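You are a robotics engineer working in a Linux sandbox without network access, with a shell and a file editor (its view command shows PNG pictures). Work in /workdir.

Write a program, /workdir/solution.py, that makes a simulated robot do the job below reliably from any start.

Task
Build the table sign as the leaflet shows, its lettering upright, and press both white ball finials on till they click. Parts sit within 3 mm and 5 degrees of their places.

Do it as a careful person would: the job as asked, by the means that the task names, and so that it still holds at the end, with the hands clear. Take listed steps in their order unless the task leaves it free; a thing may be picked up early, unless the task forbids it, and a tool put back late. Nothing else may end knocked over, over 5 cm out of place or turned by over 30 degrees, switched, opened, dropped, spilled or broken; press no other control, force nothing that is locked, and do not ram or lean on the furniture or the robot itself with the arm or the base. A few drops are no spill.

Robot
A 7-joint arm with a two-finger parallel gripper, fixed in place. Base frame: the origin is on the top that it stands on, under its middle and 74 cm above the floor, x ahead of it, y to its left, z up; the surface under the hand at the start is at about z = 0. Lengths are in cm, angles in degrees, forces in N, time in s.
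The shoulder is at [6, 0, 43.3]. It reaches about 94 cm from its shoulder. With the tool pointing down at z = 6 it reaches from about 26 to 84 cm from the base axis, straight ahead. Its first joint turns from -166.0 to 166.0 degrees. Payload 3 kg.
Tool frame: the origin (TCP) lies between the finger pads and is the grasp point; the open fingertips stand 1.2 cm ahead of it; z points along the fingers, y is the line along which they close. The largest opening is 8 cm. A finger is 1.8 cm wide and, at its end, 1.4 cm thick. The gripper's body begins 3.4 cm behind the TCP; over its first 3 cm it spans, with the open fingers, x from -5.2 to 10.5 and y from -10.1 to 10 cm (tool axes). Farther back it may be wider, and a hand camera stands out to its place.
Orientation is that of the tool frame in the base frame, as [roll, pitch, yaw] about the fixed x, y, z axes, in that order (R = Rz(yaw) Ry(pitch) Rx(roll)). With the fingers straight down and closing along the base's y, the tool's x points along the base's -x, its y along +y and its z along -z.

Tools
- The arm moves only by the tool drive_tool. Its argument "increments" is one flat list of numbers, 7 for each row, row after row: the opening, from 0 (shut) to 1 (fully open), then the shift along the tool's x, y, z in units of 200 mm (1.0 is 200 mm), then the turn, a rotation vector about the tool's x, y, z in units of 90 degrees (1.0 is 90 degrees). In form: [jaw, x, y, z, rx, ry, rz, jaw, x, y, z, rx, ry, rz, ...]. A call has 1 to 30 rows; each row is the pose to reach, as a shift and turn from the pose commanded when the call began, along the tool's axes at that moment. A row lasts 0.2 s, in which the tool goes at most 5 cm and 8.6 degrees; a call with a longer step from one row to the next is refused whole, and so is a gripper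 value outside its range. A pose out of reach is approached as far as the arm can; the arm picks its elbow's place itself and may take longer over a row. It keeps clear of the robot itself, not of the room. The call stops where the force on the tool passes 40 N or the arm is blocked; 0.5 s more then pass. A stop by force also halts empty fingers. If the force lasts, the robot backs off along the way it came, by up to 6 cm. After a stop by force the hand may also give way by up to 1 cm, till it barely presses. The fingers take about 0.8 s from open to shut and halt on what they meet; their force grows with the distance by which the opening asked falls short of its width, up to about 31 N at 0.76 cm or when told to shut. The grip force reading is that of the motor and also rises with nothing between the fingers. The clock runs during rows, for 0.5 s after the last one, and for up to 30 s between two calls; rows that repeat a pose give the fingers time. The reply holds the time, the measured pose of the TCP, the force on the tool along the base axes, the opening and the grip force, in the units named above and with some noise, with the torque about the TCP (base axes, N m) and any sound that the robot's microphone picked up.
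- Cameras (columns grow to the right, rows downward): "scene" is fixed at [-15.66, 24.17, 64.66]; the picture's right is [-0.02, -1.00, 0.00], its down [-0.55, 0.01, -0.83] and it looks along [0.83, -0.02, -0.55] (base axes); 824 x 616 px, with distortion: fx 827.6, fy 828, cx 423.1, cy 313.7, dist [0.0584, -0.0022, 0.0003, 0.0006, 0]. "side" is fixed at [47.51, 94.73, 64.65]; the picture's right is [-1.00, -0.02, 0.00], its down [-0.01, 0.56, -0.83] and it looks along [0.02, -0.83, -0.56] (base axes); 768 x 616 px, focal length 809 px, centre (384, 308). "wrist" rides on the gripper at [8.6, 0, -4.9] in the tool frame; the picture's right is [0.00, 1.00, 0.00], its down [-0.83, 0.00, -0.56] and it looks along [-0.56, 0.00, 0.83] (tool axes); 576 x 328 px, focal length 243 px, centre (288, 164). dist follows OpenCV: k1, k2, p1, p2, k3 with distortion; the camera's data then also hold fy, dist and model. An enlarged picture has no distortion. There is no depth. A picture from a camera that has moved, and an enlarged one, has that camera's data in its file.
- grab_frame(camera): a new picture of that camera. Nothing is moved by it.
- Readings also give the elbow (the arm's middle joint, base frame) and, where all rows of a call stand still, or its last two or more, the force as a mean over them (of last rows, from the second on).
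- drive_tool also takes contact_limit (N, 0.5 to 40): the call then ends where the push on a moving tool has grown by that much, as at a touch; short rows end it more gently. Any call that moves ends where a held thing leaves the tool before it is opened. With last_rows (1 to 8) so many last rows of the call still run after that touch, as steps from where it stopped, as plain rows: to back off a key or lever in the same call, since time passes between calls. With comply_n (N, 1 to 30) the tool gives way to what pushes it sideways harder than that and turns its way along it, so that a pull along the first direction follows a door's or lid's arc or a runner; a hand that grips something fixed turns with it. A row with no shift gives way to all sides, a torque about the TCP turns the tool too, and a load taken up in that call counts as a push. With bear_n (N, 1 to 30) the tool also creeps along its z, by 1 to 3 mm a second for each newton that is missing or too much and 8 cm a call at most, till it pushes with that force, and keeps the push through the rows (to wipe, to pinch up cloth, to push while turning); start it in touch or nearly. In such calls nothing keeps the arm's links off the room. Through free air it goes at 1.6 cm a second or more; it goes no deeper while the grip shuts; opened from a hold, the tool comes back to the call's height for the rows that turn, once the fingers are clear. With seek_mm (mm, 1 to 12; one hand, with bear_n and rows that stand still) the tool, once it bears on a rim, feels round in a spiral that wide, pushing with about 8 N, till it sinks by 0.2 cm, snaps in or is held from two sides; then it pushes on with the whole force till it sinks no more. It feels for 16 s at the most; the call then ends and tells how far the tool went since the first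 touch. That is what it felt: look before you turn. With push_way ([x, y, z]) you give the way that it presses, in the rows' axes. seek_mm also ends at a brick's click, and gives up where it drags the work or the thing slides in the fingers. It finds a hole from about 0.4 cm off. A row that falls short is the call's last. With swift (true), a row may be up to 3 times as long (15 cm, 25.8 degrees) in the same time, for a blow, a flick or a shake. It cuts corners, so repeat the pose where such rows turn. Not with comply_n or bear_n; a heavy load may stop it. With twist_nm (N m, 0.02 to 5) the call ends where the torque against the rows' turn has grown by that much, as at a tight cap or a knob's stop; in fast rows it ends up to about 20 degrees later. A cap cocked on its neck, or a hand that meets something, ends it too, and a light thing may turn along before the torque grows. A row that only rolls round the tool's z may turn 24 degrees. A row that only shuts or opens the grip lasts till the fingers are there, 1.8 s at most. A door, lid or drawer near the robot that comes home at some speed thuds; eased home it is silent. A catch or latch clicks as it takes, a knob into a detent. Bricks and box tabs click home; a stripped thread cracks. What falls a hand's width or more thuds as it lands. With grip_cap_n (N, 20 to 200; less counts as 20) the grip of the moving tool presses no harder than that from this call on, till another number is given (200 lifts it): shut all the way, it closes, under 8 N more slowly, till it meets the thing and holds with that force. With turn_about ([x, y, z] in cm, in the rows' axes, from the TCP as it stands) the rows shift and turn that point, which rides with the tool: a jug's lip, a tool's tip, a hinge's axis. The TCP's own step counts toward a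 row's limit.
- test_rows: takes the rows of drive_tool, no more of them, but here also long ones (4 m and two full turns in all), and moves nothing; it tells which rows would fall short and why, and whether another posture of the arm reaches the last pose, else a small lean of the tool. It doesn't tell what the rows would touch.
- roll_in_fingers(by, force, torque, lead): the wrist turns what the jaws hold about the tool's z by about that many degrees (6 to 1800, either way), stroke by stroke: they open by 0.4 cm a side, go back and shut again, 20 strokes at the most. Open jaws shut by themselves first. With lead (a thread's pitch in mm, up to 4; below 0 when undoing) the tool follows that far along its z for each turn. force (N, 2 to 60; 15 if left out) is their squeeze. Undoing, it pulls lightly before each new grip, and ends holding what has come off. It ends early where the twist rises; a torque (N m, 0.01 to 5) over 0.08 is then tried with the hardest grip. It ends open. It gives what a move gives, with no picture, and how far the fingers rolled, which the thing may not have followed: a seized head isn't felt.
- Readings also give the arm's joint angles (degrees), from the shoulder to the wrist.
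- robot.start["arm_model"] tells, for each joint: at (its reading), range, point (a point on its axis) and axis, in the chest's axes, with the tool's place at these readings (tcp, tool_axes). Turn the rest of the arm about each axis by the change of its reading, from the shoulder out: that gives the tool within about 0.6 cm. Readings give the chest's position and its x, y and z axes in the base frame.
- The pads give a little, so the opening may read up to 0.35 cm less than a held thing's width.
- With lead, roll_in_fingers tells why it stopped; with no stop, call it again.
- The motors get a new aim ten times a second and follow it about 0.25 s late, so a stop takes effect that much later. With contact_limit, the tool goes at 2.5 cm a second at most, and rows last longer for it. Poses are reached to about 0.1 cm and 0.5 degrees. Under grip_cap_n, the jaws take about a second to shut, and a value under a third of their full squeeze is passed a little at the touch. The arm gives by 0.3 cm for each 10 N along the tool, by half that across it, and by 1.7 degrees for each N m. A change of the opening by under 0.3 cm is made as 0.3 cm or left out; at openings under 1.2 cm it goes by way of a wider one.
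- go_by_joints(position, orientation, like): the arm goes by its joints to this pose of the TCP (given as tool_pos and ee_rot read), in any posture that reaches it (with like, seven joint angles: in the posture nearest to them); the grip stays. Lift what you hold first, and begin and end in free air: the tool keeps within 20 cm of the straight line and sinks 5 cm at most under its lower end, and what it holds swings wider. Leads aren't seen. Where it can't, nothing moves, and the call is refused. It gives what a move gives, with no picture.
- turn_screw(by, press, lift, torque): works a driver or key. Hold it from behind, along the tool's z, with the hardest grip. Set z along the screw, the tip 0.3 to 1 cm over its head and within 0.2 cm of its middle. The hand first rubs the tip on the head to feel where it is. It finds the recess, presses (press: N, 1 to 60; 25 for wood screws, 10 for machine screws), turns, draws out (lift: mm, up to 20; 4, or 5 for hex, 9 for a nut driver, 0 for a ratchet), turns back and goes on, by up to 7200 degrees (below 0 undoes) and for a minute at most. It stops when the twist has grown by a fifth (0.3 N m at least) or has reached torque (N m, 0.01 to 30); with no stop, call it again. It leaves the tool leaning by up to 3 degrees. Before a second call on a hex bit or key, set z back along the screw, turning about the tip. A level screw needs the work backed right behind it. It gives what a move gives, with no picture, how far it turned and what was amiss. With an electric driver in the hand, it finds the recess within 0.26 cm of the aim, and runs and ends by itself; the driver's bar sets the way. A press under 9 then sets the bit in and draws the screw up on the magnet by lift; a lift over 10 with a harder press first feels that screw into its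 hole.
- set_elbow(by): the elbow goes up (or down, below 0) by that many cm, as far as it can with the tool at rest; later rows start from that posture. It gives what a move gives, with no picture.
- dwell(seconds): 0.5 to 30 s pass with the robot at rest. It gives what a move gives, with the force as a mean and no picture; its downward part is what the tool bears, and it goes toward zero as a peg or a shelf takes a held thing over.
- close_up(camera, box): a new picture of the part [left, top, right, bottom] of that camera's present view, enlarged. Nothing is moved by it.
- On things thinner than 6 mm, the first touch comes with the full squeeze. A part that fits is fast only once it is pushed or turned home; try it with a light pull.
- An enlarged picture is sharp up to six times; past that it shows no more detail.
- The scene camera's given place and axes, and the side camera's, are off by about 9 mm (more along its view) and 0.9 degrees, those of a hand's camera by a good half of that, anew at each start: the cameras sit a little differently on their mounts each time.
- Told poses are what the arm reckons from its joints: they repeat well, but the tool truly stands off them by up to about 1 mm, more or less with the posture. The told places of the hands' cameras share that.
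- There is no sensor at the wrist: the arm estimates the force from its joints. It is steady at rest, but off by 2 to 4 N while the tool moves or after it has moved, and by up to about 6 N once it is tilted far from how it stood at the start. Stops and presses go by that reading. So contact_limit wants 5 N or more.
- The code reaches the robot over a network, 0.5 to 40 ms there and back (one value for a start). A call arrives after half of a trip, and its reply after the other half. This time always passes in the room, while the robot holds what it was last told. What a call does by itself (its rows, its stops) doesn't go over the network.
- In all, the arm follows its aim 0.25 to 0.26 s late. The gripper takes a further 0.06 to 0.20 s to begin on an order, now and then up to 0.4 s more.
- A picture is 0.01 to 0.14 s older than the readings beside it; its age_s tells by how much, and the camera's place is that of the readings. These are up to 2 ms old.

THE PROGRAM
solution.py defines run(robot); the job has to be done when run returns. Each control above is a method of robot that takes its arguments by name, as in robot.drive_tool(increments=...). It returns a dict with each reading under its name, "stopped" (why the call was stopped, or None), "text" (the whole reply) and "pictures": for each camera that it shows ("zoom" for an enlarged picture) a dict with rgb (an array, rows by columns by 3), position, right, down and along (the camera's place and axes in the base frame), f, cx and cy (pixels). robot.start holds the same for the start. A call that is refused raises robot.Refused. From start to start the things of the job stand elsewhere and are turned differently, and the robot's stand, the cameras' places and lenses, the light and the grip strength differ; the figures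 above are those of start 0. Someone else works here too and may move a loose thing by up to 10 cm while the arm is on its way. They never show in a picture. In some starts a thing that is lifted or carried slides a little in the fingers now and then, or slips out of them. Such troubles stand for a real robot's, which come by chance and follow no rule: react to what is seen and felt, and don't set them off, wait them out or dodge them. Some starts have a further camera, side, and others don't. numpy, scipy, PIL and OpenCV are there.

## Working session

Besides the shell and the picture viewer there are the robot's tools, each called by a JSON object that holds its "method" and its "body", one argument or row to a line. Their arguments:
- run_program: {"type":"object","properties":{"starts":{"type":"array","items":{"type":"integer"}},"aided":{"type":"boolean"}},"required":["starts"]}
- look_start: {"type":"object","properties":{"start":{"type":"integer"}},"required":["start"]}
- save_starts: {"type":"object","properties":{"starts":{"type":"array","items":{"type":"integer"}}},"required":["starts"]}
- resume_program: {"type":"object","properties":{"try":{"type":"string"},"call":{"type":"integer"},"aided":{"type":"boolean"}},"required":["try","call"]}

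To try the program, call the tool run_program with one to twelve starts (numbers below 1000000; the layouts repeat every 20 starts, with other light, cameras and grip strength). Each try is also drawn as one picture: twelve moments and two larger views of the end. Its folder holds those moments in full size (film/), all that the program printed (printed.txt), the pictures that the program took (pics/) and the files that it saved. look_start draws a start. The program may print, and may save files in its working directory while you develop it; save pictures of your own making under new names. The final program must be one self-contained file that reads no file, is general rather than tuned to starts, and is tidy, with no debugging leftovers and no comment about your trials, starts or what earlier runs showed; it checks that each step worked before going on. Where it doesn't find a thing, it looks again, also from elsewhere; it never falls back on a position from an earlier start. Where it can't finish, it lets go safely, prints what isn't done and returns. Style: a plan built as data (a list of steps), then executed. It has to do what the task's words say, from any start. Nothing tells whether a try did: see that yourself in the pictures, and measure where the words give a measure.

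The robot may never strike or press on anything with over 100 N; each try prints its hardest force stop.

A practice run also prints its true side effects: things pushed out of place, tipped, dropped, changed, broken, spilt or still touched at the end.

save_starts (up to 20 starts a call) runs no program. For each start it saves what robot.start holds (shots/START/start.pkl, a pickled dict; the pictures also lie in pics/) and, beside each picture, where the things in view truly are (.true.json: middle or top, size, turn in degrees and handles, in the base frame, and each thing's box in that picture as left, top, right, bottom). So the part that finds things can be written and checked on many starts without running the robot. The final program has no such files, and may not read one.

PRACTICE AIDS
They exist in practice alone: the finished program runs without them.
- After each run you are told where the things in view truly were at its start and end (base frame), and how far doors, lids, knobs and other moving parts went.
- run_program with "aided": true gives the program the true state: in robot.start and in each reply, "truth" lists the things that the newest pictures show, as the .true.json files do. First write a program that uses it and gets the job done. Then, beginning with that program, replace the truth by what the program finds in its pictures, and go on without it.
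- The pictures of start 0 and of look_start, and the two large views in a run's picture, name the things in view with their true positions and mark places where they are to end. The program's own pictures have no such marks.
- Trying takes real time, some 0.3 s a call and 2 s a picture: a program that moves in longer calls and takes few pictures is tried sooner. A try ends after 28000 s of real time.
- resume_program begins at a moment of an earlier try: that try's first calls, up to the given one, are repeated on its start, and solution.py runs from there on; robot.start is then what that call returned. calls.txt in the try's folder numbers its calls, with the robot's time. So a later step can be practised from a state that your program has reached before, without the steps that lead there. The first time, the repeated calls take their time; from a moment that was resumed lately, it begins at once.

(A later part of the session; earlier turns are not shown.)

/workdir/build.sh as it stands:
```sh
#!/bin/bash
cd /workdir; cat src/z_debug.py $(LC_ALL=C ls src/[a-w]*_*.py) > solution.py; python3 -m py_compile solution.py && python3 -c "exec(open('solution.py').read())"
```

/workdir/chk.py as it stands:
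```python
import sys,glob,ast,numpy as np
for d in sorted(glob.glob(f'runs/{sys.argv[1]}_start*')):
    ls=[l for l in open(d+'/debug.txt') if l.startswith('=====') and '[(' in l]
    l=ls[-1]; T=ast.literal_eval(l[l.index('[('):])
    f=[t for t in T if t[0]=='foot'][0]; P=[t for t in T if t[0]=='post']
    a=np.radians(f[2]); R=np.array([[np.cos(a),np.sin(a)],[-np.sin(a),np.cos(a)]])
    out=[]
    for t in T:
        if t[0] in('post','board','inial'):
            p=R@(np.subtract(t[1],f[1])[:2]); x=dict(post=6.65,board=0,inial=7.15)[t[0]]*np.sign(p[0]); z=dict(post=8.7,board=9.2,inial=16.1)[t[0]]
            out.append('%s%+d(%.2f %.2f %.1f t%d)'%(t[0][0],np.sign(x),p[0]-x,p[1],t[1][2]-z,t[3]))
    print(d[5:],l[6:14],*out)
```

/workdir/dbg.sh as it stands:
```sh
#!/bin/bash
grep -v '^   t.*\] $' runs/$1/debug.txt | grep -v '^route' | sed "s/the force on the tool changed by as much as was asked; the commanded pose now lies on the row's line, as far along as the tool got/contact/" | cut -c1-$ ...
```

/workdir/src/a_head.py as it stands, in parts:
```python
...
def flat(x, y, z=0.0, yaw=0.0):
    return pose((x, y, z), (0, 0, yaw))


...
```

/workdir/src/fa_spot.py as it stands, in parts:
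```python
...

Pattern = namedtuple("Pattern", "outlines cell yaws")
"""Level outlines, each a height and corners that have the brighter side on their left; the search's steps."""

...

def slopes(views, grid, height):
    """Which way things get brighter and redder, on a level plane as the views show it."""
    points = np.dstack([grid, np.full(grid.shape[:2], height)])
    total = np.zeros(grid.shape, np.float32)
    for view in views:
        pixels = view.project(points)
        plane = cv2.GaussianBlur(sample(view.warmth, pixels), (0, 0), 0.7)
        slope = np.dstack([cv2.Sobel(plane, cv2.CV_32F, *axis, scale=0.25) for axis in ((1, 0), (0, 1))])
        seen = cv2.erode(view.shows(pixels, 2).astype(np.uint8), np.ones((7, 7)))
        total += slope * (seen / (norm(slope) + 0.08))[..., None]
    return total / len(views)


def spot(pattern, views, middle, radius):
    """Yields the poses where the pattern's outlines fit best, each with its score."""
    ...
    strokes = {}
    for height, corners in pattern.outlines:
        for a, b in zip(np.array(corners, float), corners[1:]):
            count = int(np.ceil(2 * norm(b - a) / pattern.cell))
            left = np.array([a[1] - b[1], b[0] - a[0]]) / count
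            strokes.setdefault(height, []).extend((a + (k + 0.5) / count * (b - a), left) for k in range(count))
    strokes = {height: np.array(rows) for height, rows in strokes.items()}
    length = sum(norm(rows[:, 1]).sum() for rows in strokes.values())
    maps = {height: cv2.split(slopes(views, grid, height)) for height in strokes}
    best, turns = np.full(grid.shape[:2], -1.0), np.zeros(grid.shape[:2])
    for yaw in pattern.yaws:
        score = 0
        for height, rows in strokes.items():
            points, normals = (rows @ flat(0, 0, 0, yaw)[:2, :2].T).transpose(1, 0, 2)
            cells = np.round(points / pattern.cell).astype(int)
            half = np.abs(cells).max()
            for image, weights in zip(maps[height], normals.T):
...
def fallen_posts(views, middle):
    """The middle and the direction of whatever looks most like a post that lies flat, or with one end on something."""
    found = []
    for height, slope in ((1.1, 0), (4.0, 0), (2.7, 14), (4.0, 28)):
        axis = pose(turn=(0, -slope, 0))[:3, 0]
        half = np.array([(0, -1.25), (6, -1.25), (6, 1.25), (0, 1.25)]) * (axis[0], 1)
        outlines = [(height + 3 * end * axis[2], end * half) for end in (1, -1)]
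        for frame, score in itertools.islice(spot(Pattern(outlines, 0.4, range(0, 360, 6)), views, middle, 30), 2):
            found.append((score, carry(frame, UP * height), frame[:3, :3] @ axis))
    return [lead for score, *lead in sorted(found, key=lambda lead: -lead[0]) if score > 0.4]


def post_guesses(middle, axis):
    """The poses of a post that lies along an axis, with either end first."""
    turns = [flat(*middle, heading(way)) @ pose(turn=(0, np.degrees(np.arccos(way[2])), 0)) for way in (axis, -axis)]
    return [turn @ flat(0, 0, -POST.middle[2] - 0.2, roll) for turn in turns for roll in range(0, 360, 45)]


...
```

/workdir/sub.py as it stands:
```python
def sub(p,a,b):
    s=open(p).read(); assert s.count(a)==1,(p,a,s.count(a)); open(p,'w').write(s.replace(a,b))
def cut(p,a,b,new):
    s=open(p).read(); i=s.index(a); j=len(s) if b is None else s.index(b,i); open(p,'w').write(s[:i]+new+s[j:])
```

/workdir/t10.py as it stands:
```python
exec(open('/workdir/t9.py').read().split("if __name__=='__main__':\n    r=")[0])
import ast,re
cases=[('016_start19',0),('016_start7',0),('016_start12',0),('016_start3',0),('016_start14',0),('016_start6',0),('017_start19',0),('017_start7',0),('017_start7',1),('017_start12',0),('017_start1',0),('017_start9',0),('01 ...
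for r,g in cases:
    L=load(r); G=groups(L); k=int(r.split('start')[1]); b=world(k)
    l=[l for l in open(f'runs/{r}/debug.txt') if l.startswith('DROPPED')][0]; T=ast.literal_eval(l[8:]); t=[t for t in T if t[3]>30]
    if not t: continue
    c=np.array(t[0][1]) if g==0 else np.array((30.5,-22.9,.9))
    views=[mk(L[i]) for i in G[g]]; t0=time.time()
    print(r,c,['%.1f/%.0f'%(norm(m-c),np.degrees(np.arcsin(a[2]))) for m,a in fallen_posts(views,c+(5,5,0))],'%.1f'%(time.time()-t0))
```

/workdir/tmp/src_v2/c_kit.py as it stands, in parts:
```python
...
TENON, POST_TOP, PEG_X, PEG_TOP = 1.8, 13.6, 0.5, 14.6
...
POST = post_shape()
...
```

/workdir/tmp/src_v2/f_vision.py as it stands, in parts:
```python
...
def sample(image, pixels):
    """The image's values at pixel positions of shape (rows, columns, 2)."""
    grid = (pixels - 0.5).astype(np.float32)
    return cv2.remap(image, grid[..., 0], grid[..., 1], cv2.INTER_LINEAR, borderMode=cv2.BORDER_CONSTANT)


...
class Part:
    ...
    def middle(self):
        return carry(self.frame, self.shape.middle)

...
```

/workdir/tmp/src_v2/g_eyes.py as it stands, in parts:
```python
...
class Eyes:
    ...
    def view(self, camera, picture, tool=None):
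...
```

```bash
cd /workdir; cat > e1.py <<'E'
from sub import *
sub('src/fa_spot.py','''Pattern = namedtuple("Pattern", "outlines cell yaws")
"""Level outlines, each a height and corners that have the brighter side on their left; the search's steps."""''','''Pattern = namedtuple("Pattern", "outlines cell yaws shade", defaults=["warmth"])
"""Level outlines, each a height and corners; the search's steps; the shade that is higher on the outlines' left."""''')
sub('src/fa_spot.py','''def slopes(views, grid, height):
    """Which way things get brighter and redder, on a level plane as the views show it."""''','''def slopes(views, grid, height, shade):
    """Which way a shade rises, on a level plane as the views show it."""''')
sub('src/fa_spot.py','sample(view.warmth, pixels)','sample(getattr(view, shade), pixels)')
sub('src/fa_spot.py','slopes(views, grid, height)) for','slopes(views, grid, height, pattern.shade)) for')
sub('src/fa_spot.py','''        outlines = [(height + 3 * end * axis[2], end * half) for end in (1, -1)]
        for frame, score in itertools.islice(spot(Pattern(outlines, 0.4, range(0, 360, 6)), views, middle, 30), 2):''','''        pattern = Pattern([(height + 3 * end * axis[2], end * half) for end in (1, -1)], 0.4, range(0, 360, 6), "tint")
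        for frame, score in itertools.islice(spot(pattern, views, middle, 30), 2):''')
E
python3 e1.py; ./build.sh; python3 t10.py
```

```text
016_start19 [15.8 48.6  0.9] ['1.4/0', '1.8/0', '2.1/14', '17.7/28', '18.1/0', '2.6/14'] 2.0
016_start7 [ 22.7 -71.5   0.9] ['0.7/0', '2.3/0', '1.9/14', '3.1/14'] 1.9
016_start12 [ 4.1 64.9  1.1] ['2.1/14', '1.4/0', '1.8/0', '2.1/14', '3.1/28', '3.6/28'] 1.8
016_start3 [33.4 67.2  4.3] ['0.7/0', '2.2/0', '1.1/28', '2.2/28', '1.6/14', '14.0/14'] 2.0
016_start14 [ 6.  62.2  1.1] ['0.6/0', '2.3/0', '1.6/14', '3.1/14', '3.1/28', '3.5/28'] 1.9
016_start6 [25.5 45.1  4.1] ['0.6/0', '2.2/0', '0.6/28', '2.2/28', '1.4/14', '3.0/14'] 1.9
017_start7 [ 18.4 -70.7   0.9] ['0.7/0', '2.2/0', '2.1/14', '2.9/14'] 1.9
017_start7 [ 30.5 -22.9   0.9] ['0.9/0', '2.1/0', '2.1/14', '2.5/14', '3.5/28', '3.6/28', '3.2/0'] 1.9
017_start12 [21.4 68.   1.1] ['0.6/0', '1.7/14', '2.6/0', '3.1/28', '3.5/14', '3.4/28', '5.9/0', '3.0/0'] 2.2
017_start1 [62.9 37.6  3.4] ['1.9/14', '1.4/14', '0.7/0', '1.8/28', '2.5/0', '2.9/0', '2.9/28', '4.4/0'] 2.3
017_start9 [58.  17.   1.1] ['0.3/0', '2.6/0', '1.7/14', '2.8/14', '12.5/28', '3.2/28'] 1.9
017_start3 [33.3 67.   4.3] ['0.7/0', '0.7/28', '2.2/0', '2.6/28', '1.6/14', '14.0/14'] 2.0
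```

```bash
cd /workdir; cat > e1.py <<'E'
from sub import *
sub('src/fa_spot.py','(6, -1.25), (6, 1.25)','(6.8, -1.25), (6.8, 1.25)')
sub('src/fa_spot.py','height + 3 * end * axis[2]','height + 3.4 * end * axis[2]')
sub('src/fa_spot.py','flat(0, 0, -POST.middle[2] - 0.2, roll)','flat(0, 0, -POST_TOP / 2, roll)')
E
python3 e1.py; ./build.sh; python3 t10.py | cut -c1-80
```

```text
016_start19 [15.8 48.6  0.9] ['0.7/0', '2.6/0', '1.8/14'] 2.2
016_start7 [ 22.7 -71.5   0.9] ['0.3/0', '2.6/0', '1.9/14', '4.9/28', '3.2/28', 
016_start12 [ 4.1 64.9  1.1] ['0.3/0', '1.7/14', '2.9/28', '3.0/0', '4.5/28', '3
016_start3 [33.4 67.2  4.3] ['0.4/0', '0.4/28', '2.7/0', '3.5/28', '1.6/14', '13
016_start14 [ 6.  62.2  1.1] ['0.3/0', '1.6/14', '3.2/0', '3.5/14', '3.1/28', '3
016_start6 [25.5 45.1  4.1] ['0.6/0', '2.2/0', '0.3/28', '1.4/14', '2.6/28', '3.
017_start7 [ 18.4 -70.7   0.9] ['0.3/0', '5.0/0', '2.1/14', '2.6/14', '3.2/28'] 
017_start7 [ 30.5 -22.9   0.9] ['0.3/0', '1.9/14', '2.6/0', '2.9/14', '3.4/28', 
017_start12 [21.4 68.   1.1] ['0.3/0', '1.7/14', '3.0/0', '3.0/28', '3.8/14', '3
017_start1 [62.9 37.6  3.4] ['0.9/0', '1.4/14', '1.9/14', '1.8/28', '2.5/0', '4.
017_start9 [58.  17.   1.1] ['0.3/0', '1.6/14', '2.6/0', '3.3/14', '13.7/28', '3
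017_start3 [33.3 67.   4.3] ['1.1/0', '2.2/0', '0.4/28', '3.4/28', '1.6/14', '14
```

{"method": "run_program", "body": {
  "starts": [101,102,104,105,107,108,111,113,114,115,116,119],
  "aided": true
}}

```text
start 101: the program ran to its end; ended at 406 s after 298 calls; force stops 0; side effects: none; picture: runs/018_start101/film.png
truly, at the start (base frame, cm): terrazzo sign foot middle [54.4, 24.3, 1.6], turned 127.0 degrees; grooved post middle [62.1, 40.4, 8.0], turned -45.0 degrees; grooved post middle [66.6, 35.9, 8.0], turned -45.0 degrees; treats chalkboard middle [45.6, 6.7, 7.2], turned -135.0 degrees; white ball finial middle [45.1, 19.5, 1.1], turned -17.0 degrees; white ball finial middle [33.4, 29.9, 1.1], turned -69.0 degrees
truly, at the end (base frame, cm): terrazzo sign foot middle [54.4, 24.3, 1.6], turned 127.0 degrees; grooved post middle [50.4, 29.7, 8.7], turned 127.0 degrees; grooved post middle [58.5, 19.0, 8.7], turned -53.0 degrees; treats chalkboard middle [54.5, 24.3, 9.2], turned -53.0 degrees; white ball finial middle [58.8, 18.6, 16.1], turned -128.0 degrees; white ball finial middle [50.1, 30.1, 16.1], turned 173.0 degrees; leaflet middle [74.9, 8.2, 13.3], turned -139.0 degrees
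The sign is built.

start 102: the program ran to its end; ended at 447 s after 318 calls; force stops 0; side effects: none; picture: runs/018_start102/film.png
truly, at the start (base frame, cm): terrazzo sign foot middle [42.1, -17.1, 1.6], turned -22.0 degrees; grooved post middle [57.5, -20.3, 8.0], turned -90.0 degrees; grooved post middle [57.5, -26.7, 8.0], turned -90.0 degrees; treats chalkboard middle [22.0, -32.5, 7.2], turned 180.0 degrees; white ball finial middle [10.9, -29.5, 1.1], turned 143.0 degrees; white ball finial middle [26.5, -10.5, 1.1], turned 149.0 degrees; leaflet middle [54.9, -50.4, 13.3], turned -170.0 degrees
truly, at the end (base frame, cm): terrazzo sign foot middle [42.1, -17.1, 1.6], turned -22.0 degrees; grooved post middle [35.9, -14.6, 8.7], turned 158.0 degrees; grooved post middle [48.2, -19.6, 8.7], turned -22.0 degrees; treats chalkboard middle [42.1, -17.1, 9.2], turned 158.0 degrees; white ball finial middle [41.0, -15.2, 4.3], turned 57.0 degrees; white ball finial middle [26.5, -10.5, 1.1], turned 149.0 degrees
Setback while trying to put the first finial on: the finial is not as it was seen.
Setback while trying to put the first finial on: the arm cannot get its elbow on top.
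Setback while trying to put the first finial on: there is no free way for the arm.
Setback while trying to put the first finial on: there is no free way for the arm.
Setback while trying to put the first finial on: there is no free way for the arm.
Setback while trying to put the first finial on: there is no free way for the arm.
Not done: put the first finial on; have the first finial click home; put the second finial on; have the second finial click home; check the finished sign.

start 104: the program ran to its end; ended at 390 s after 275 calls; force stops 0; side effects: none; picture: runs/018_start104/film.png
truly, at the start (base frame, cm): terrazzo sign foot middle [41.5, 29.4, 1.6], turned 120.0 degrees; grooved post middle [69.2, 40.4, 8.0], turned -45.0 degrees; grooved post middle [73.7, 35.9, 8.0], turned -45.0 degrees; treats chalkboard middle [52.7, 6.7, 7.2], turned -135.0 degrees; white ball finial middle [68.1, 33.2, 1.1], turned -8.0 degrees; white ball finial middle [44.6, 7.3, 1.1], turned -81.0 degrees; leaflet middle [84.3, 13.3, 13.3], turned -154.0 degrees; pink letter block middle [31.3, -4.5, 1.5], turned -135.0 degrees
truly, at the end (base frame, cm): terrazzo sign foot middle [41.5, 29.4, 1.6], turned 120.0 degrees; grooved post middle [44.8, 23.6, 8.7], turned -60.0 degrees; grooved post middle [38.2, 35.2, 8.7], turned 119.0 degrees; treats chalkboard middle [46.7, 16.7, 2.2], turned -154.0 degrees; white ball finial middle [68.1, 33.2, 1.1], turned -8.0 degrees; white ball finial middle [44.6, 7.3, 1.1], turned -81.0 degrees
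Setback while trying to stand the first post in the foot: the post is not in the fingers.
Setback while trying to slide the board down the grooves: the board is not in the fingers.
Setback while trying to slide the board down the grooves: the board could not be found again.
Setback while trying to slide the board down the grooves: the board could not be found again.
Setback while trying to slide the board down the grooves: the board could not be found again.
Setback while trying to slide the board down the grooves: the board could not be found again.
Setback while trying to slide the board down the grooves: the board could not be found again.
Not done: slide the board down the grooves; put the first finial on; have the first finial click home; put the second finial on; have the second finial click home; check the finished sign.

start 105: the program ran to its end; ended at 420 s after 323 calls; force stops 0; side effects: none; picture: runs/018_start105/film.png
truly, at the start (base frame, cm): terrazzo sign foot middle [15.5, 56.9, 1.6], turned -144.0 degrees; grooved post middle [20.3, 77.5, 8.0], turned 0.0 degrees; grooved post middle [26.7, 77.5, 8.0], turned 0.0 degrees; treats chalkboard middle [32.5, 42.0, 7.2], turned -90.0 degrees; white ball finial middle [19.1, 69.6, 1.1], turned 70.0 degrees; white ball finial middle [24.7, 30.8, 1.1], turned -38.0 degrees; leaflet middle [54.4, -1.0, 13.3], turned -90.0 degrees; pink letter block middle [25.3, 19.0, 1.5], turned -90.0 degrees; red letter block middle [25.7, 13.0, 1.5], turned 90.0 degrees; yellow letter block middle [18.5, 19.5, 1.5], turned 0.0 degrees; black keeper frame middle [31.0, -1.0, 1.5], turned -90.0 degrees; purple letter block middle [19.0, 13.2, 1.5], turned -90.0 degrees
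truly, at the end (base frame, cm): terrazzo sign foot middle [15.5, 56.9, 1.6], turned -144.0 degrees; grooved post middle [10.2, 53.0, 8.7], turned -144.0 degrees; grooved post middle [20.9, 60.9, 8.7], turned 36.0 degrees; treats chalkboard middle [15.5, 56.9, 9.2], turned -144.0 degrees; white ball finial middle [21.3, 61.2, 16.1], turned 133.0 degrees; white ball finial middle [9.8, 52.7, 16.1], turned 84.0 degrees; leaflet middle [50.9, 74.6, 13.3], turned -79.0 degrees
Setback while trying to slide the board down the grooves: the board is not as it was seen.
The sign is built.

start 107: the program ran to its end; ended at 412 s after 299 calls; force stops 0; side effects: none; picture: runs/018_start107/film.png
truly, at the start (base frame, cm): terrazzo sign foot middle [23.8, -61.1, 1.6], turned 30.0 degrees; grooved post middle [36.9, -65.6, 8.0], turned -135.0 degrees; grooved post middle [32.4, -70.2, 8.0], turned -135.0 degrees; treats chalkboard middle [3.2, -49.2, 7.2], turned 135.0 degrees; white ball finial middle [6.0, -28.6, 1.1], turned 75.0 degrees; white ball finial middle [32.5, -45.0, 1.1], turned 171.0 degrees; pink letter block middle [-8.0, -27.8, 1.5], turned 135.0 degrees; red letter block middle [-12.5, -23.8, 1.5], turned -45.0 degrees; leaflet middle [-42.7, -34.2, 13.3], turned 135.0 degrees; yellow letter block middle [-2.8, -23.3, 1.5], turned -135.0 degrees; purple letter block middle [-7.6, -19.2, 1.5], turned 135.0 degrees; black keeper frame middle [-26.2, -17.7, 1.5], turned 135.0 degrees; leaflet middle [6.4, -83.3, 13.3], turned 135.0 degrees
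truly, at the end (base frame, cm): terrazzo sign foot middle [23.8, -61.2, 1.6], turned 30.0 degrees; grooved post middle [29.5, -57.8, 8.7], turned 30.0 degrees; grooved post middle [18.0, -64.5, 8.7], turned -150.0 degrees; treats chalkboard middle [23.8, -61.1, 9.2], turned -149.0 degrees; white ball finial middle [29.9, -57.5, 16.1], turned 106.0 degrees; white ball finial middle [17.6, -64.8, 16.1], turned -103.0 degrees; leaflet middle [6.4, -83.3, 13.3], turned 135.0 degrees
The sign is built.

start 108: the program ran to its end; ended at 796 s after 481 calls; force stops 0; side effects: none; picture: runs/018_start108/film.png
truly, at the start (base frame, cm): terrazzo sign foot middle [35.6, 17.5, 1.6], turned 82.0 degrees; grooved post middle [51.5, 29.8, 8.0], turned -45.0 degrees; grooved post middle [56.0, 25.3, 8.0], turned -45.0 degrees; treats chalkboard middle [35.0, -3.9, 7.2], turned -135.0 degrees; white ball finial middle [34.1, -11.5, 1.1], turned -89.0 degrees; white ball finial middle [27.2, -1.5, 1.1], turned -21.0 degrees
truly, at the end (base frame, cm): terrazzo sign foot middle [35.6, 17.5, 1.6], turned 82.0 degrees; grooved post middle [34.6, 10.9, 8.7], turned -99.0 degrees; grooved post middle [36.6, 24.3, 8.7], turned 82.0 degrees; treats chalkboard middle [35.6, 17.8, 9.2], turned -99.0 degrees; white ball finial middle [30.4, 26.9, 1.3], turned 60.0 degrees; white ball finial middle [27.2, -1.5, 1.1], turned -21.0 degrees
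Setback while trying to slide the board down the grooves: the board is not in the fingers.
Setback while trying to put the first finial on: the finial is not in the fingers.
Setback while trying to put the first finial on: the finial is not in the fingers.
Setback while trying to put the first finial on: the finial is not in the fingers.
Setback while trying to put the first finial on: the fingers met something on the way to the finial.
Setback while trying to put the first finial on: the fingers met something on the way to the finial.
Setback while trying to put the first finial on: the fingers met something on the way to the finial.
Not done: put the first finial on; have the first finial click home; put the second finial on; have the second finial click home; check the finished sign.

start 111: the program ran to its end; ended at 482 s after 339 calls; force stops 0; side effects: none; picture: runs/018_start111/film.png
truly, at the start (base frame, cm): terrazzo sign foot middle [2.3, 70.7, 1.6], turned 115.0 degrees; grooved post middle [15.3, 72.5, 8.0], turned 0.0 degrees; grooved post middle [21.7, 72.5, 8.0], turned 0.0 degrees; treats chalkboard middle [27.5, 37.0, 7.2], turned -90.0 degrees; white ball finial middle [36.7, 38.2, 1.1], turned -58.0 degrees; white ball finial middle [6.1, 44.2, 1.1], turned -39.0 degrees; pink letter block middle [20.3, 14.0, 1.5], turned -90.0 degrees; yellow letter block middle [13.5, 14.5, 1.5], turned 0.0 degrees; red letter block middle [20.7, 8.0, 1.5], turned 90.0 degrees; leaflet middle [48.8, 70.0, 13.3], turned -89.0 degrees
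truly, at the end (base frame, cm): terrazzo sign foot middle [2.3, 70.7, 1.6], turned 115.0 degrees; grooved post middle [5.2, 64.7, 8.7], turned -65.0 degrees; grooved post middle [-0.5, 76.8, 8.7], turned 116.0 degrees; treats chalkboard middle [2.3, 70.7, 9.2], turned -65.0 degrees; white ball finial middle [-0.7, 77.2, 16.1], turned -152.0 degrees; white ball finial middle [5.4, 64.2, 16.1], turned -9.0 degrees
Setback while trying to put the second finial on: the finial is not in the fingers.
The sign is built.

start 113: the program ran to its end; ended at 504 s after 353 calls; force stops 0; side effects: none; picture: runs/018_start113/film.png
truly, at the start (base frame, cm): terrazzo sign foot middle [20.3, 46.2, 1.6], turned 81.0 degrees; grooved post middle [15.3, 72.5, 8.0], turned 0.0 degrees; grooved post middle [21.7, 72.5, 8.0], turned 0.0 degrees; treats chalkboard middle [27.5, 37.0, 7.2], turned -90.0 degrees; white ball finial middle [21.3, 67.1, 1.1], turned 154.0 degrees; white ball finial middle [6.2, 55.1, 1.1], turned -136.0 degrees; yellow letter block middle [13.5, 14.5, 1.5], turned 0.0 degrees; pink letter block middle [20.3, 14.0, 1.5], turned -90.0 degrees; red letter block middle [20.7, 8.0, 1.5], turned 90.0 degrees
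truly, at the end (base frame, cm): terrazzo sign foot middle [20.3, 46.2, 1.6], turned 81.0 degrees; grooved post middle [21.3, 52.8, 8.7], turned 81.0 degrees; grooved post middle [19.3, 39.6, 8.7], turned -99.0 degrees; treats chalkboard middle [20.3, 46.1, 9.2], turned 81.0 degrees; white ball finial middle [21.4, 53.3, 16.1], turned -30.0 degrees; white ball finial middle [19.2, 39.1, 16.1], turned -173.0 degrees
Setback while trying to slide the board down the grooves: the hand has no room to mount the board.
The sign is built.

start 114: the program ran to its end; ended at 523 s after 357 calls; force stops 0; side effects: none; picture: runs/018_start114/film.png
truly, at the start (base frame, cm): terrazzo sign foot middle [13.2, 44.3, 1.6], turned -160.0 degrees; grooved post middle [15.3, 77.5, 8.0], turned 0.0 degrees; grooved post middle [21.7, 77.5, 8.0], turned 0.0 degrees; treats chalkboard middle [27.5, 42.0, 7.2], turned -90.0 degrees; white ball finial middle [10.3, 80.2, 1.1], turned -124.0 degrees; white ball finial middle [1.4, 54.8, 1.1], turned 15.0 degrees
truly, at the end (base frame, cm): terrazzo sign foot middle [13.2, 44.3, 1.6], turned -160.0 degrees; grooved post middle [19.5, 46.6, 8.7], turned 20.0 degrees; grooved post middle [7.0, 42.1, 8.7], turned -160.0 degrees; treats chalkboard middle [13.3, 44.3, 9.2], turned 20.0 degrees; white ball finial middle [20.0, 46.8, 16.1], turned -55.0 degrees; white ball finial middle [6.5, 41.9, 16.1], turned -55.0 degrees; yellow letter block middle [13.5, 19.5, 1.5], turned 0.0 degrees; pink letter block middle [20.3, 19.0, 1.5], turned -90.0 degrees
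Setback while trying to put the second finial on: the finial is not seen in the fingers.
Setback while trying to put the second finial on: the finial is not in the fingers.
The sign is built.

start 115: the program ran to its end; ended at 402 s after 301 calls; force stops 0; side effects: none; picture: runs/018_start115/film.png
truly, at the start (base frame, cm): terrazzo sign foot middle [14.0, 46.7, 1.6], turned 175.0 degrees; grooved post middle [15.3, 62.5, 8.0], turned 0.0 degrees; grooved post middle [21.7, 62.5, 8.0], turned 0.0 degrees; treats chalkboard middle [27.5, 27.0, 7.2], turned -90.0 degrees; white ball finial middle [29.1, 47.8, 1.1], turned 19.0 degrees; white ball finial middle [-0.6, 45.0, 1.1], turned -21.0 degrees
truly, at the end (base frame, cm): terrazzo sign foot middle [14.0, 46.7, 1.6], turned 175.0 degrees; grooved post middle [7.4, 47.2, 8.7], turned 177.0 degrees; grooved post middle [20.7, 46.2, 8.7], turned -4.0 degrees; treats chalkboard middle [14.2, 46.7, 9.2], turned 175.0 degrees; white ball finial middle [21.3, 46.1, 16.1], turned -7.0 degrees; white ball finial middle [6.9, 47.2, 16.1], turned 10.0 degrees; leaflet middle [47.0, 50.4, 13.3], turned -98.0 degrees
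The sign is built.

start 116: the program ran to its end; ended at 393 s after 300 calls; force stops 0; side effects: none; picture: runs/018_start116/film.png
truly, at the start (base frame, cm): terrazzo sign foot middle [25.0, 56.6, 1.6], turned -158.0 degrees; grooved post middle [15.3, 72.5, 8.0], turned 0.0 degrees; grooved post middle [21.7, 72.5, 8.0], turned 0.0 degrees; treats chalkboard middle [27.5, 37.0, 7.2], turned -90.0 degrees; white ball finial middle [4.5, 61.0, 1.1], turned 61.0 degrees; white ball finial middle [10.1, 46.5, 1.1], turned -44.0 degrees; pink letter block middle [20.3, 14.0, 1.5], turned -90.0 degrees; leaflet middle [49.5, 65.4, 13.3], turned -94.0 degrees
truly, at the end (base frame, cm): terrazzo sign foot middle [25.0, 56.6, 1.6], turned -158.0 degrees; grooved post middle [18.8, 54.2, 8.7], turned -158.0 degrees; grooved post middle [31.2, 59.1, 8.7], turned 22.0 degrees; treats chalkboard middle [25.1, 56.6, 9.2], turned -158.0 degrees; white ball finial middle [18.4, 54.0, 16.1], turned 53.0 degrees; white ball finial middle [31.7, 59.3, 16.1], turned 157.0 degrees; leaflet middle [49.5, 65.4, 13.3], turned -94.0 degrees
The sign is built.

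start 119: the program ran to its end; ended at 378 s after 295 calls; force stops 0; side effects: none; picture: runs/018_start119/film.png
truly, at the start (base frame, cm): terrazzo sign foot middle [9.6, 42.2, 1.6], turned -58.0 degrees; grooved post middle [15.3, 67.5, 8.0], turned 0.0 degrees; grooved post middle [21.7, 67.5, 8.0], turned 0.0 degrees; treats chalkboard middle [27.5, 32.0, 7.2], turned -90.0 degrees; white ball finial middle [32.4, 57.4, 1.1], turned -10.0 degrees; white ball finial middle [24.0, 36.3, 1.1], turned -76.0 degrees
truly, at the end (base frame, cm): terrazzo sign foot middle [9.6, 42.2, 1.6], turned -58.0 degrees; grooved post middle [6.1, 47.8, 8.7], turned 122.0 degrees; grooved post middle [13.1, 36.5, 8.7], turned -59.0 degrees; treats chalkboard middle [9.5, 42.2, 9.2], turned -59.0 degrees; white ball finial middle [5.8, 48.3, 16.1], turned 95.0 degrees; white ball finial middle [13.3, 36.1, 16.1], turned 16.0 degrees; pink letter block middle [20.3, 9.0, 1.5], turned -90.0 degrees; leaflet middle [49.4, 51.7, 13.3], turned -90.0 degrees
The sign is built.
```

```bash
cd /workdir; cat > sh.sh <<'E'
#!/bin/bash
./dbg.sh $1 ${2:-170} | grep -E "DROPPED|EXAMINED|set aside|free spot|TROUBLE|left the tool|thud|stopped" | grep -v "as much as\|contact" | sed 's/\(TROUBLE[^[]*\).*/\1/' | awk '!s[$0]++ || /TROUBLE/' | head -${3:-20}
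E
chmod +x sh.sh; for s in 102 104 108 105 111 113 114; do echo "### $s"; ./sh.sh 018_start$s 190 14; done; python3 chk.py 018
```

```text
### 102
TROUBLE the finial is not as it was seen 
EXAMINED finial q 0.94 [  4.2  -27.45   1.18] lean 2 [(54, 53), (51, 59), (2, 80)] [('inial', [4.2, -27.5, 1.1], -66.0, 0), ('inial', [26.5, -10.5, 1.1], 149.0, 0)]
TROUBLE the arm cannot get its elbow on top 
TROUBLE there is no free way for the arm 
TROUBLE there is no free way for the arm 
TROUBLE there is no free way for the arm 
TROUBLE there is no free way for the arm 
   t 442.7 p [40.77, -15.34, 16.18] F [0.9, -0.8, 0.0] w 3.6 q [-22, 11, -2, 152, 0, 26, 0] ['heard: thud']
### 104
   t 94.8 p [57.8, 38.57, 32.22] F [-0.7, 0.6, -1.4] w 0.0 q [34, 23, 3, 103, 0, 54, 22] ['heard: thud', 'stopped in row 15: the held thing left the tool; the commanded pose is now the measu
TROUBLE the post is not in the fingers 
EXAMINED post q 0.93 [50.15 36.77  0.94] lean 90 [(90, 350), (90, 503), (90, 537)] [('post', [50.1, 36.8, 1.1], -65.0, 90), ('post', [73.7, 35.9, 8.0], -45.0, 0)]
free spot [53. 40.  0.] 11.56723153575983 0.96875
set aside 8 pick slant 0 handle 10.1 put slant 90 lean 90 -> 0
EXAMINED post q 0.91 [53.3  40.21  7.15] lean 0 [(0, 507)] [('post', [53.3, 40.2, 7.3], -60.0, 0), ('post', [73.7, 35.9, 8.0], -45.0, 0)]
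   t 379.3 p [48.17, 19.97, 30.69] F [0.7, 0.4, -0.5] w 0.0 q [26, -1, 2, 138, -11, 48, -50] ['heard: thud', 'stopped in row 12: the held thing left the tool; the commanded pose is now the m
TROUBLE the board is not in the fingers 
TROUBLE the board could not be found again 
TROUBLE the board could not be found again 
TROUBLE the board could not be found again 
TROUBLE the board could not be found again 
TROUBLE the board could not be found again 
### 108
   t 223.6 p [35.07, -3.89, 16.55] F [2.3, -0.2, -0.8] w 0.0 q [14, 1, -22, 169, -26, 18, -29] ['stopped in row 5: the held thing left the tool; the commanded pose is now the measured one']
TROUBLE the board is not in the fingers 
EXAMINED board q 0.89 [35.52 -3.8   7.21] lean 4 [(4, 547)] [('board', [35.5, -3.9, 7.2], -135.0, 4)]
   t 360.0 p [34.23, -11.41, 5.32] F [0.8, 0.4, -2.6] w 0.0 q [-32, 33, 2, 145, -138, 9, -12] ['stopped in row 5: the held thing left the tool; the commanded pose is now the measured one']
TROUBLE the finial is not in the fingers 
EXAMINED finial q 0.92 [ 36.35 -14.87   0.89] lean 180 [(47, 62), (1, 82), (180, 176)] [('inial', [36.3, -14.9, 1.1], 137.0, 180), ('inial', [27.2, -1.5, 1.1], -21.0, 0)]
free spot [38. 39.  0.] 10.941426795314989 0.9791666666666666
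set aside 127 pick slant 20 handle 0.3 put slant 50 lean 180 -> 110
EXAMINED finial q 0.84 [37.86 38.28  1.03] lean 122 [(55, 69), (53, 59), (122, 134)] [('inial', [37.9, 38.1, 1.2], 101.0, 122), ('inial', [27.2, -1.5, 1.1], -21.0, 0)]
set aside 71 pick slant 20 handle 0.8 put slant 50 lean 122 -> 52
   t 563.8 p [40.46, 34.59, 30.91] F [0.6, 2.0, 1.0] w 0.0 q [46, 5, 6, 131, -26, 57, -114] ['heard: thud', 'stopped in row 14: the held thing left the tool; the commanded pose is now the me
TROUBLE the finial is not in the fingers 
EXAMINED finial q 0.88 [31.96 32.96  1.18] lean 2 [(47, 43), (52, 41), (2, 77)] [('inial', [31.9, 32.8, 1.1], 52.0, 0), ('inial', [27.2, -1.5, 1.1], -21.0, 0)]
   t 649.8 p [31.91, 32.86, 6.36] F [3.1, 1.6, -0.9] w 0.0 q [55, 34, -2, 134, -12, 31, -10] ['stopped in row 6: the held thing left the tool; the commanded pose is now the measured one']
### 105
TROUBLE the board is not as it was seen 
EXAMINED board q 0.90 [32.46 42.03  7.18] lean 0 [(0, 606)] [('board', [32.5, 42.0, 7.2], -90.0, 0)]
### 111
TROUBLE the finial is not in the fingers 
EXAMINED finial q 0.90 [10.18 47.4   1.19] lean 1 [(52, 41), (44, 43), (1, 84)] [('inial', [-0.8, 77.2, 16.1], -152.0, 0), ('inial', [10.2, 47.5, 1.1], -32.0, 0)]
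### 113
TROUBLE the hand has no room to mount the board 
EXAMINED board q 0.81 [27.7  37.31  7.04] lean 0 [(0, 465)] [('board', [27.6, 37.2, 7.2], -90.0, 0)]
### 114
TROUBLE the finial is not seen in the fingers 
   t 367.6 p [9.43, 80.61, 9.16] F [0.0, 1.7, 0.2] w 0.0 q [88, 73, -5, 55, 32, 42, 96] ['stopped in row 17: the held thing left the tool; the commanded pose is now the measured one']
TROUBLE the finial is not in the fingers 
EXAMINED finial q 0.85 [ 9.04 80.35  1.19] lean 4 [(47, 44), (44, 48), (4, 67)] [('inial', [8.9, 80.4, 1.1], -136.0, 0), ('inial', [6.5, 41.9, 16.1], -55.0, 0)]
018_start101 end [('f p+1(0.07 -0.06 0.0 t0) p-1(-0.05 -0.08 0.0 t0) b+0(-0.06 -0.08 0.0 t0) i-1(-0.05 -0.08 0.0 t0) i+1(0.07 -0.06 0.0 t0)
018_start102 put the  p-1(-0.07 0.09 0.0 t0) p+1(-0.06 -0.03 0.0 t0) b+0(0.00 0.00 0.0 t0) i-1(-17.13 -23.18 -15.0 t0) i-1(-9.79 0.28 -15.0 t0)
018_start104 slide th p-1(-0.02 0.04 0.0 t0) p+1(0.02 -0.04 0.0 t0) b+0(-25.26 1.65 -2.0 t0) i-1(-2.86 -24.94 -15.0 t0) i-1(-13.54 8.37 -15.0 t0)
018_start105 end [('f p+1(-0.07 0.04 0.0 t0) p-1(-0.07 -0.06 0.0 t0) b+0(0.00 0.00 0.0 t0) i-1(-0.07 -0.07 0.0 t0) i+1(-0.07 0.05 0.0 t0)
018_start107 end [('f p+1(-0.01 0.09 0.0 t0) p-1(-0.02 0.04 0.0 t0) b+0(0.05 0.09 0.0 t0) i+1(-0.02 0.15 0.0 t0) i-1(-0.02 -0.02 0.0 t0)
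018_start108 put the  p-1(-0.02 0.07 0.0 t0) p+1(0.22 -0.04 0.0 t2) b+0(0.30 0.04 0.0 t0) i-1(-21.78 -2.55 -15.0 t0) i-1(-12.83 5.67 -15.0 t0)
018_start111 end [('f p-1(-0.01 -0.09 0.0 t0) p+1(0.06 -0.04 0.0 t0) b+0(0.00 0.00 0.0 t0) i+1(0.01 -0.03 0.0 t0) i-1(-0.05 -0.06 0.0 t0)
018_start113 end [('f p+1(0.03 0.04 0.0 t0) p-1(-0.03 -0.04 0.0 t0) b+0(-0.10 -0.02 0.0 t0) i+1(0.03 0.02 0.0 t0) i-1(-0.03 -0.02 0.0 t0)
018_start114 end [('f p-1(-0.06 -0.01 0.0 t0) p+1(-0.07 -0.05 0.0 t0) b+0(-0.09 0.03 0.0 t0) i-1(-0.09 -0.02 0.0 t0) i+1(-0.03 -0.04 0.0 t0)
018_start115 end [('f p+1(-0.03 0.08 0.0 t0) p-1(-0.07 -0.09 0.0 t1) b+0(-0.20 -0.02 0.0 t0) i-1(-0.17 -0.04 0.0 t1) i+1(-0.03 0.12 0.0 t0)
018_start116 end [('f p+1(-0.00 -0.10 0.0 t0) p-1(-0.04 0.00 0.0 t0) b+0(-0.09 0.04 0.0 t0) i+1(-0.06 -0.06 0.0 t0) i-1(-0.07 0.01 0.0 t0)
018_start119 end [('f p-1(0.05 -0.00 0.0 t0) p+1(0.04 -0.05 0.0 t0) b+0(-0.05 -0.08 0.0 t0) i-1(-0.04 0.01 0.0 t0) i+1(-0.02 -0.09 0.0 t0)
```

```bash
cd /workdir; ./dbg.sh 018_start102 210 >/dev/null; grep -B22 -A8 -m1 "cannot get its elbow" runs/018_start102/debug.txt | cut -c1-200 | grep -v "^fit\|TRUTH"
```

```text
   t 369.0 p [4.21, -27.53, 7.58] F [0.3, -0.7, -0.4] w 3.6 q [-52, 29, -27, 157, 104, 23, 0] 
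   t 370.1 p [4.18, -27.39, 5.51] F [0.4, -1.0, 1.1] w 3.6 q [-53, 34, -26, 154, 108, 26, -4] 
   t 372.2 p [4.2, -27.41, 1.54] F [0.7, -1.6, 1.0] w 3.6 q [-54, 44, -25, 149, 116, 29, -9] 
   t 373.3 p [4.2, -27.41, 1.55] F [0.3, -1.4, 1.2] w 3.6 q [-54, 44, -25, 149, 116, 29, -9] 
   t 374.0 p [4.24, -27.44, 1.54] F [-0.4, -0.2, 1.0] w 3.6 q [-54, 44, -24, 149, 114, 29, -8] 
   t 375.6 p [4.28, -27.47, 1.64] F [0.1, -1.0, 0.3] w 2.2 q [-54, 43, -24, 149, 114, 29, -8] 
   t 377.1 p [4.27, -27.5, 6.56] F [0.6, -0.7, -0.9] w 2.2 q [-52, 32, -27, 155, 105, 24, -1] 
   t 378.1 p [4.26, -27.49, 6.54] F [0.7, -0.6, -0.9] w 2.2 q [-52, 32, -27, 155, 105, 24, -1] 
route level 36 lack 1.7 gap 0.2 [[-26.0, -6.0, -0.0, 163.0, -2.0, 33.0, -1.0]]
   t 383.9 p [4.29, -27.38, 41.98] F [1.2, -1.2, -1.0] w 2.2 q [23, 74, -136, 158, 48, 97, 38] 
   t 384.9 p [4.3, -27.46, 42.08] F [1.3, -0.3, -2.5] w 2.2 q [23, 74, -136, 158, 48, 97, 38] 
   t 386.6 p [10.03, -39.66, 62.84] F [-1.8, 0.9, -1.2] w 2.2 q [23, 73, -136, 130, 38, 82, 31] 
   t 387.6 p [10.02, -39.65, 62.81] F [-1.8, 0.9, -1.2] w 2.2 q [23, 73, -136, 130, 38, 82, 31] 
   t 389.9 p [28.57, -42.47, 84.71] F [-0.7, 1.9, 0.9] w 2.2 q [56, 42, -131, 102, -23, 64, 56] 
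   t 390.9 p [28.56, -42.47, 84.7] F [-0.8, 1.9, 0.7] w 2.2 q [56, 42, -131, 102, -23, 64, 56] 
   t 392.5 p [55.11, -30.86, 98.62] F [1.0, -0.5, 0.9] w 2.2 q [38, 54, -118, 72, -25, 52, 36] 
   t 393.6 p [55.07, -30.84, 98.59] F [0.4, -0.5, 0.9] w 2.2 q [39, 54, -118, 72, -25, 52, 36] 
   t 395.1 p [79.03, -6.16, 97.25] F [2.9, -1.9, 0.2] w 2.2 q [31, 61, -110, 42, -33, 38, 22] 
   t 396.2 p [79.05, -6.13, 97.22] F [2.1, -1.7, 0.6] w 2.2 q [31, 61, -110, 42, -33, 38, 22] 
TROUBLE the arm cannot get its elbow on top [('foot', [42.1, -17.1, 1.6], -22.0, 0), ('post', [35.9, -14.5, 8.7], 158.0, 0), ('post', [48.2, -19.6, 8.7], -22.0, 0), ('board', [42.1, -17.1, 9.2], 157.0
   t 397.3 p [78.92, -6.09, 98.78] F [1.5, -1.4, 2.2] w 2.2 q [20, 58, -105, 25, -28, 44, 16] ['out of reach, approached as far as the arm can: row 2 (row 2: the arm is stretched; short by 1.4 cm and 
   t 398.3 p [78.92, -6.08, 98.79] F [1.7, -1.8, 2.1] w 2.2 q [20, 58, -105, 25, -28, 44, 16] 
   t 399.4 p [78.92, -6.08, 98.78] F [1.7, -1.8, 2.0] w 2.2 q [20, 58, -105, 25, -28, 44, 16] 
   t 404.8 p [40.79, -15.33, 42.02] F [1.8, -0.4, 0.1] w 2.2 q [-23, -23, 0, 142, 0, 70, 0] 
   t 405.8 p [40.74, -15.31, 42.0] F [1.4, -0.6, -0.5] w 2.2 q [-23, -23, 0, 142, 0, 70, 0] 
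route level 36 lack 1.6 gap 0.3 [[-84.0, 25.0, 0.0, 156.0, 101.0, 10.0, -4.0]]
   t 407.6 p [40.74, -15.31, 42.0] F [1.4, -0.7, -0.5] w 2.2 q [-23, -23, 0, 142, 0, 70, 0] 
   t 408.4 p [40.74, -15.31, 42.0] F [1.4, -0.7, -0.5] w 2.2 q [-23, -23, 0, 142, 0, 70, 0] 
```

```bash
cd /workdir; grep -A40 "t 649.8" runs/018_start108/debug.txt | grep "EXAM\|TROUB" | cut -c1-150; grep -B12 -m1 "fingers met" runs/018_start108/debug.txt | cut -c1-200; echo; grep -B4 -m1 "not as it was" runs/018_start105/debug.txt | cut -c1-200;  echo; grep -B12 -m1 "not in the fingers" runs/018_start111/debug.txt | cut -c1-200
```

```text
TROUBLE the finial is not in the fingers [('foot', [35.6, 17.5, 1.6], 82.0, 0), ('post', [34.6, 10.9, 8.7], -99.0, 0), ('post', [36.6, 24.3, 8.7], 82.
EXAMINED finial q 0.94 [30.54 27.16  1.16] lean 51 [(51, 72), (51, 76), (8, 48)] [('inial', [30.4, 26.9, 1.3], 60.0, 54), ('inial', [27.2, -1.5, 1.1], -21.0, 0)]
free spot [29. 37.  0.] 10.431467488335466 0.96875
set aside 54 pick slant 10 handle 1.6 put slant 30 lean 51 -> 32
   t 713.2 p [35.19, 35.53, 28.14] F [0.5, 2.2, -0.6] w 3.6 q [72, -3, -21, 149, 0, 27, -190] 
route level 20 lack -0.2 gap 1.3 [[45.0, 28.0, -3.0, 149.0, -57.0, 10.0, -200.0]]
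   t 717.0 p [30.32, 27.42, 7.57] F [3.1, 0.6, 2.3] w 3.6 q [157, -56, -123, 145, -95, 54, -186] 
   t 718.0 p [30.33, 27.43, 7.61] F [3.0, 0.5, 2.2] w 3.6 q [157, -56, -123, 145, -95, 54, -186] 
   t 718.7 p [30.33, 27.41, 7.61] F [1.5, 3.1, 0.7] w 3.6 q [156, -57, -122, 145, -96, 56, -186] 
   t 719.7 p [30.32, 27.43, 7.61] F [1.5, 3.1, 0.6] w 3.6 q [156, -57, -122, 145, -96, 56, -186] 
fit ['finial']  q 0.94 [-0.13 -0.22  0.05] [-0.1  0.1 -0.2] -> ([30.2, 26.08, 0.49], [-33.3, 43.4, 72.6]) n60 L107
   t 720.7 p [30.21, 27.28, 5.66] F [2.0, 1.0, 1.9] w 3.6 q [155, -63, -123, 144, -100, 59, -185] 
   t 722.1 p [30.3, 27.2, 4.3] F [1.9, 0.5, 1.6] w 3.6 q [154, -67, -124, 143, -104, 62, -185] ["stopped in row 5: the force on the tool changed by as much as was asked; the commanded pose now lies on
TROUBLE the fingers met something on the way to the finial [('foot', [35.6, 17.5, 1.6], 82.0, 0), ('post', [34.6, 10.9, 8.7], -99.0, 0), ('post', [36.6, 24.3, 8.7], 82.0, 2), ('board', [35.6, 17.8, 9.

   t 187.7 p [32.44, 41.92, 17.56] F [0.7, -0.3, -1.0] w 2.46 q [66, 21, -7, 132, -5, 36, -27] 
   t 188.4 p [32.46, 41.91, 17.43] F [0.4, 0.0, -0.9] w 2.46 q [66, 22, -7, 132, -4, 36, -27] 
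   t 189.4 p [32.47, 41.92, 17.45] F [0.4, 0.1, -1.1] w 2.46 q [66, 22, -7, 132, -4, 36, -27] 
fit ['board']  q 0.51 [0.01 0.06 0.  ] [-0.  -0.  -0.7] -> ([32.44, 42.0, 7.21], [-0.0, 0.0, 89.2]) n334 L42
TROUBLE the board is not as it was seen [('foot', [15.5, 56.9, 1.6], -144.0, 0), ('post', [10.2, 53.0, 8.7], -144.0, 0), ('post', [20.9, 60.8, 8.7], 36.0, 0), ('board', [32.5, 42.0, 7.2], -90.0, 0), (

   t 310.1 p [-0.71, 76.88, 21.11] F [-1.0, -0.4, -1.0] w 3.6 q [98, 51, -4, 77, 10, 43, -27] 
route level 20 lack -0.7 gap 3.2 [[90.0, 32.0, 0.0, 137.0, -0.0, 21.0, 0.0]]
   t 314.0 p [6.07, 44.1, 7.72] F [-0.5, 0.4, -0.7] w 3.6 q [100, 32, -8, 137, 13, 22, -10] 
   t 315.0 p [6.08, 44.1, 7.74] F [-0.4, 0.3, -0.9] w 3.6 q [100, 32, -8, 137, 13, 22, -10] 
   t 315.7 p [6.01, 44.03, 7.6] F [0.1, 0.4, -0.6] w 3.6 q [100, 32, -8, 137, 13, 21, -9] 
   t 316.8 p [6.0, 44.02, 7.6] F [0.2, 0.5, -0.5] w 3.6 q [100, 32, -8, 137, 13, 21, -9] 
fit ['finial']  q 0.73 [ 0.05 -0.04 -0.01] [ 0.  0. -0.] -> ([6.05, 44.06, -0.01], [0.0, -0.0, -0.0]) n60 L67
   t 318.4 p [6.1, 44.11, 5.51] F [-0.9, -0.5, -0.5] w 3.6 q [99, 36, -7, 136, 14, 19, -10] 
   t 320.7 p [6.05, 44.09, 1.54] F [-0.3, 0.2, 0.2] w 3.6 q [98, 43, -5, 132, 16, 16, -12] 
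   t 321.7 p [6.03, 44.09, 1.57] F [-0.5, 0.3, 0.3] w 3.6 q [98, 43, -5, 132, 16, 15, -12] 
   t 322.4 p [6.04, 44.11, 1.57] F [0.0, 0.1, -0.1] w 3.6 q [98, 43, -5, 132, 16, 16, -12] 
   t 324.1 p [6.04, 44.11, 1.56] F [0.0, 0.2, -0.2] w 0.0 q [98, 43, -5, 132, 16, 16, -12] 
TROUBLE the finial is not in the fingers [('foot', [2.3, 70.7, 1.6], 115.0, 0), ('post', [5.2, 64.6, 8.7], -65.0, 1), ('post', [-0.5, 76.7, 8.7], 116.0, 0), ('board', [2.4, 70.5, 9.2], -65.0, 0), ('in
```

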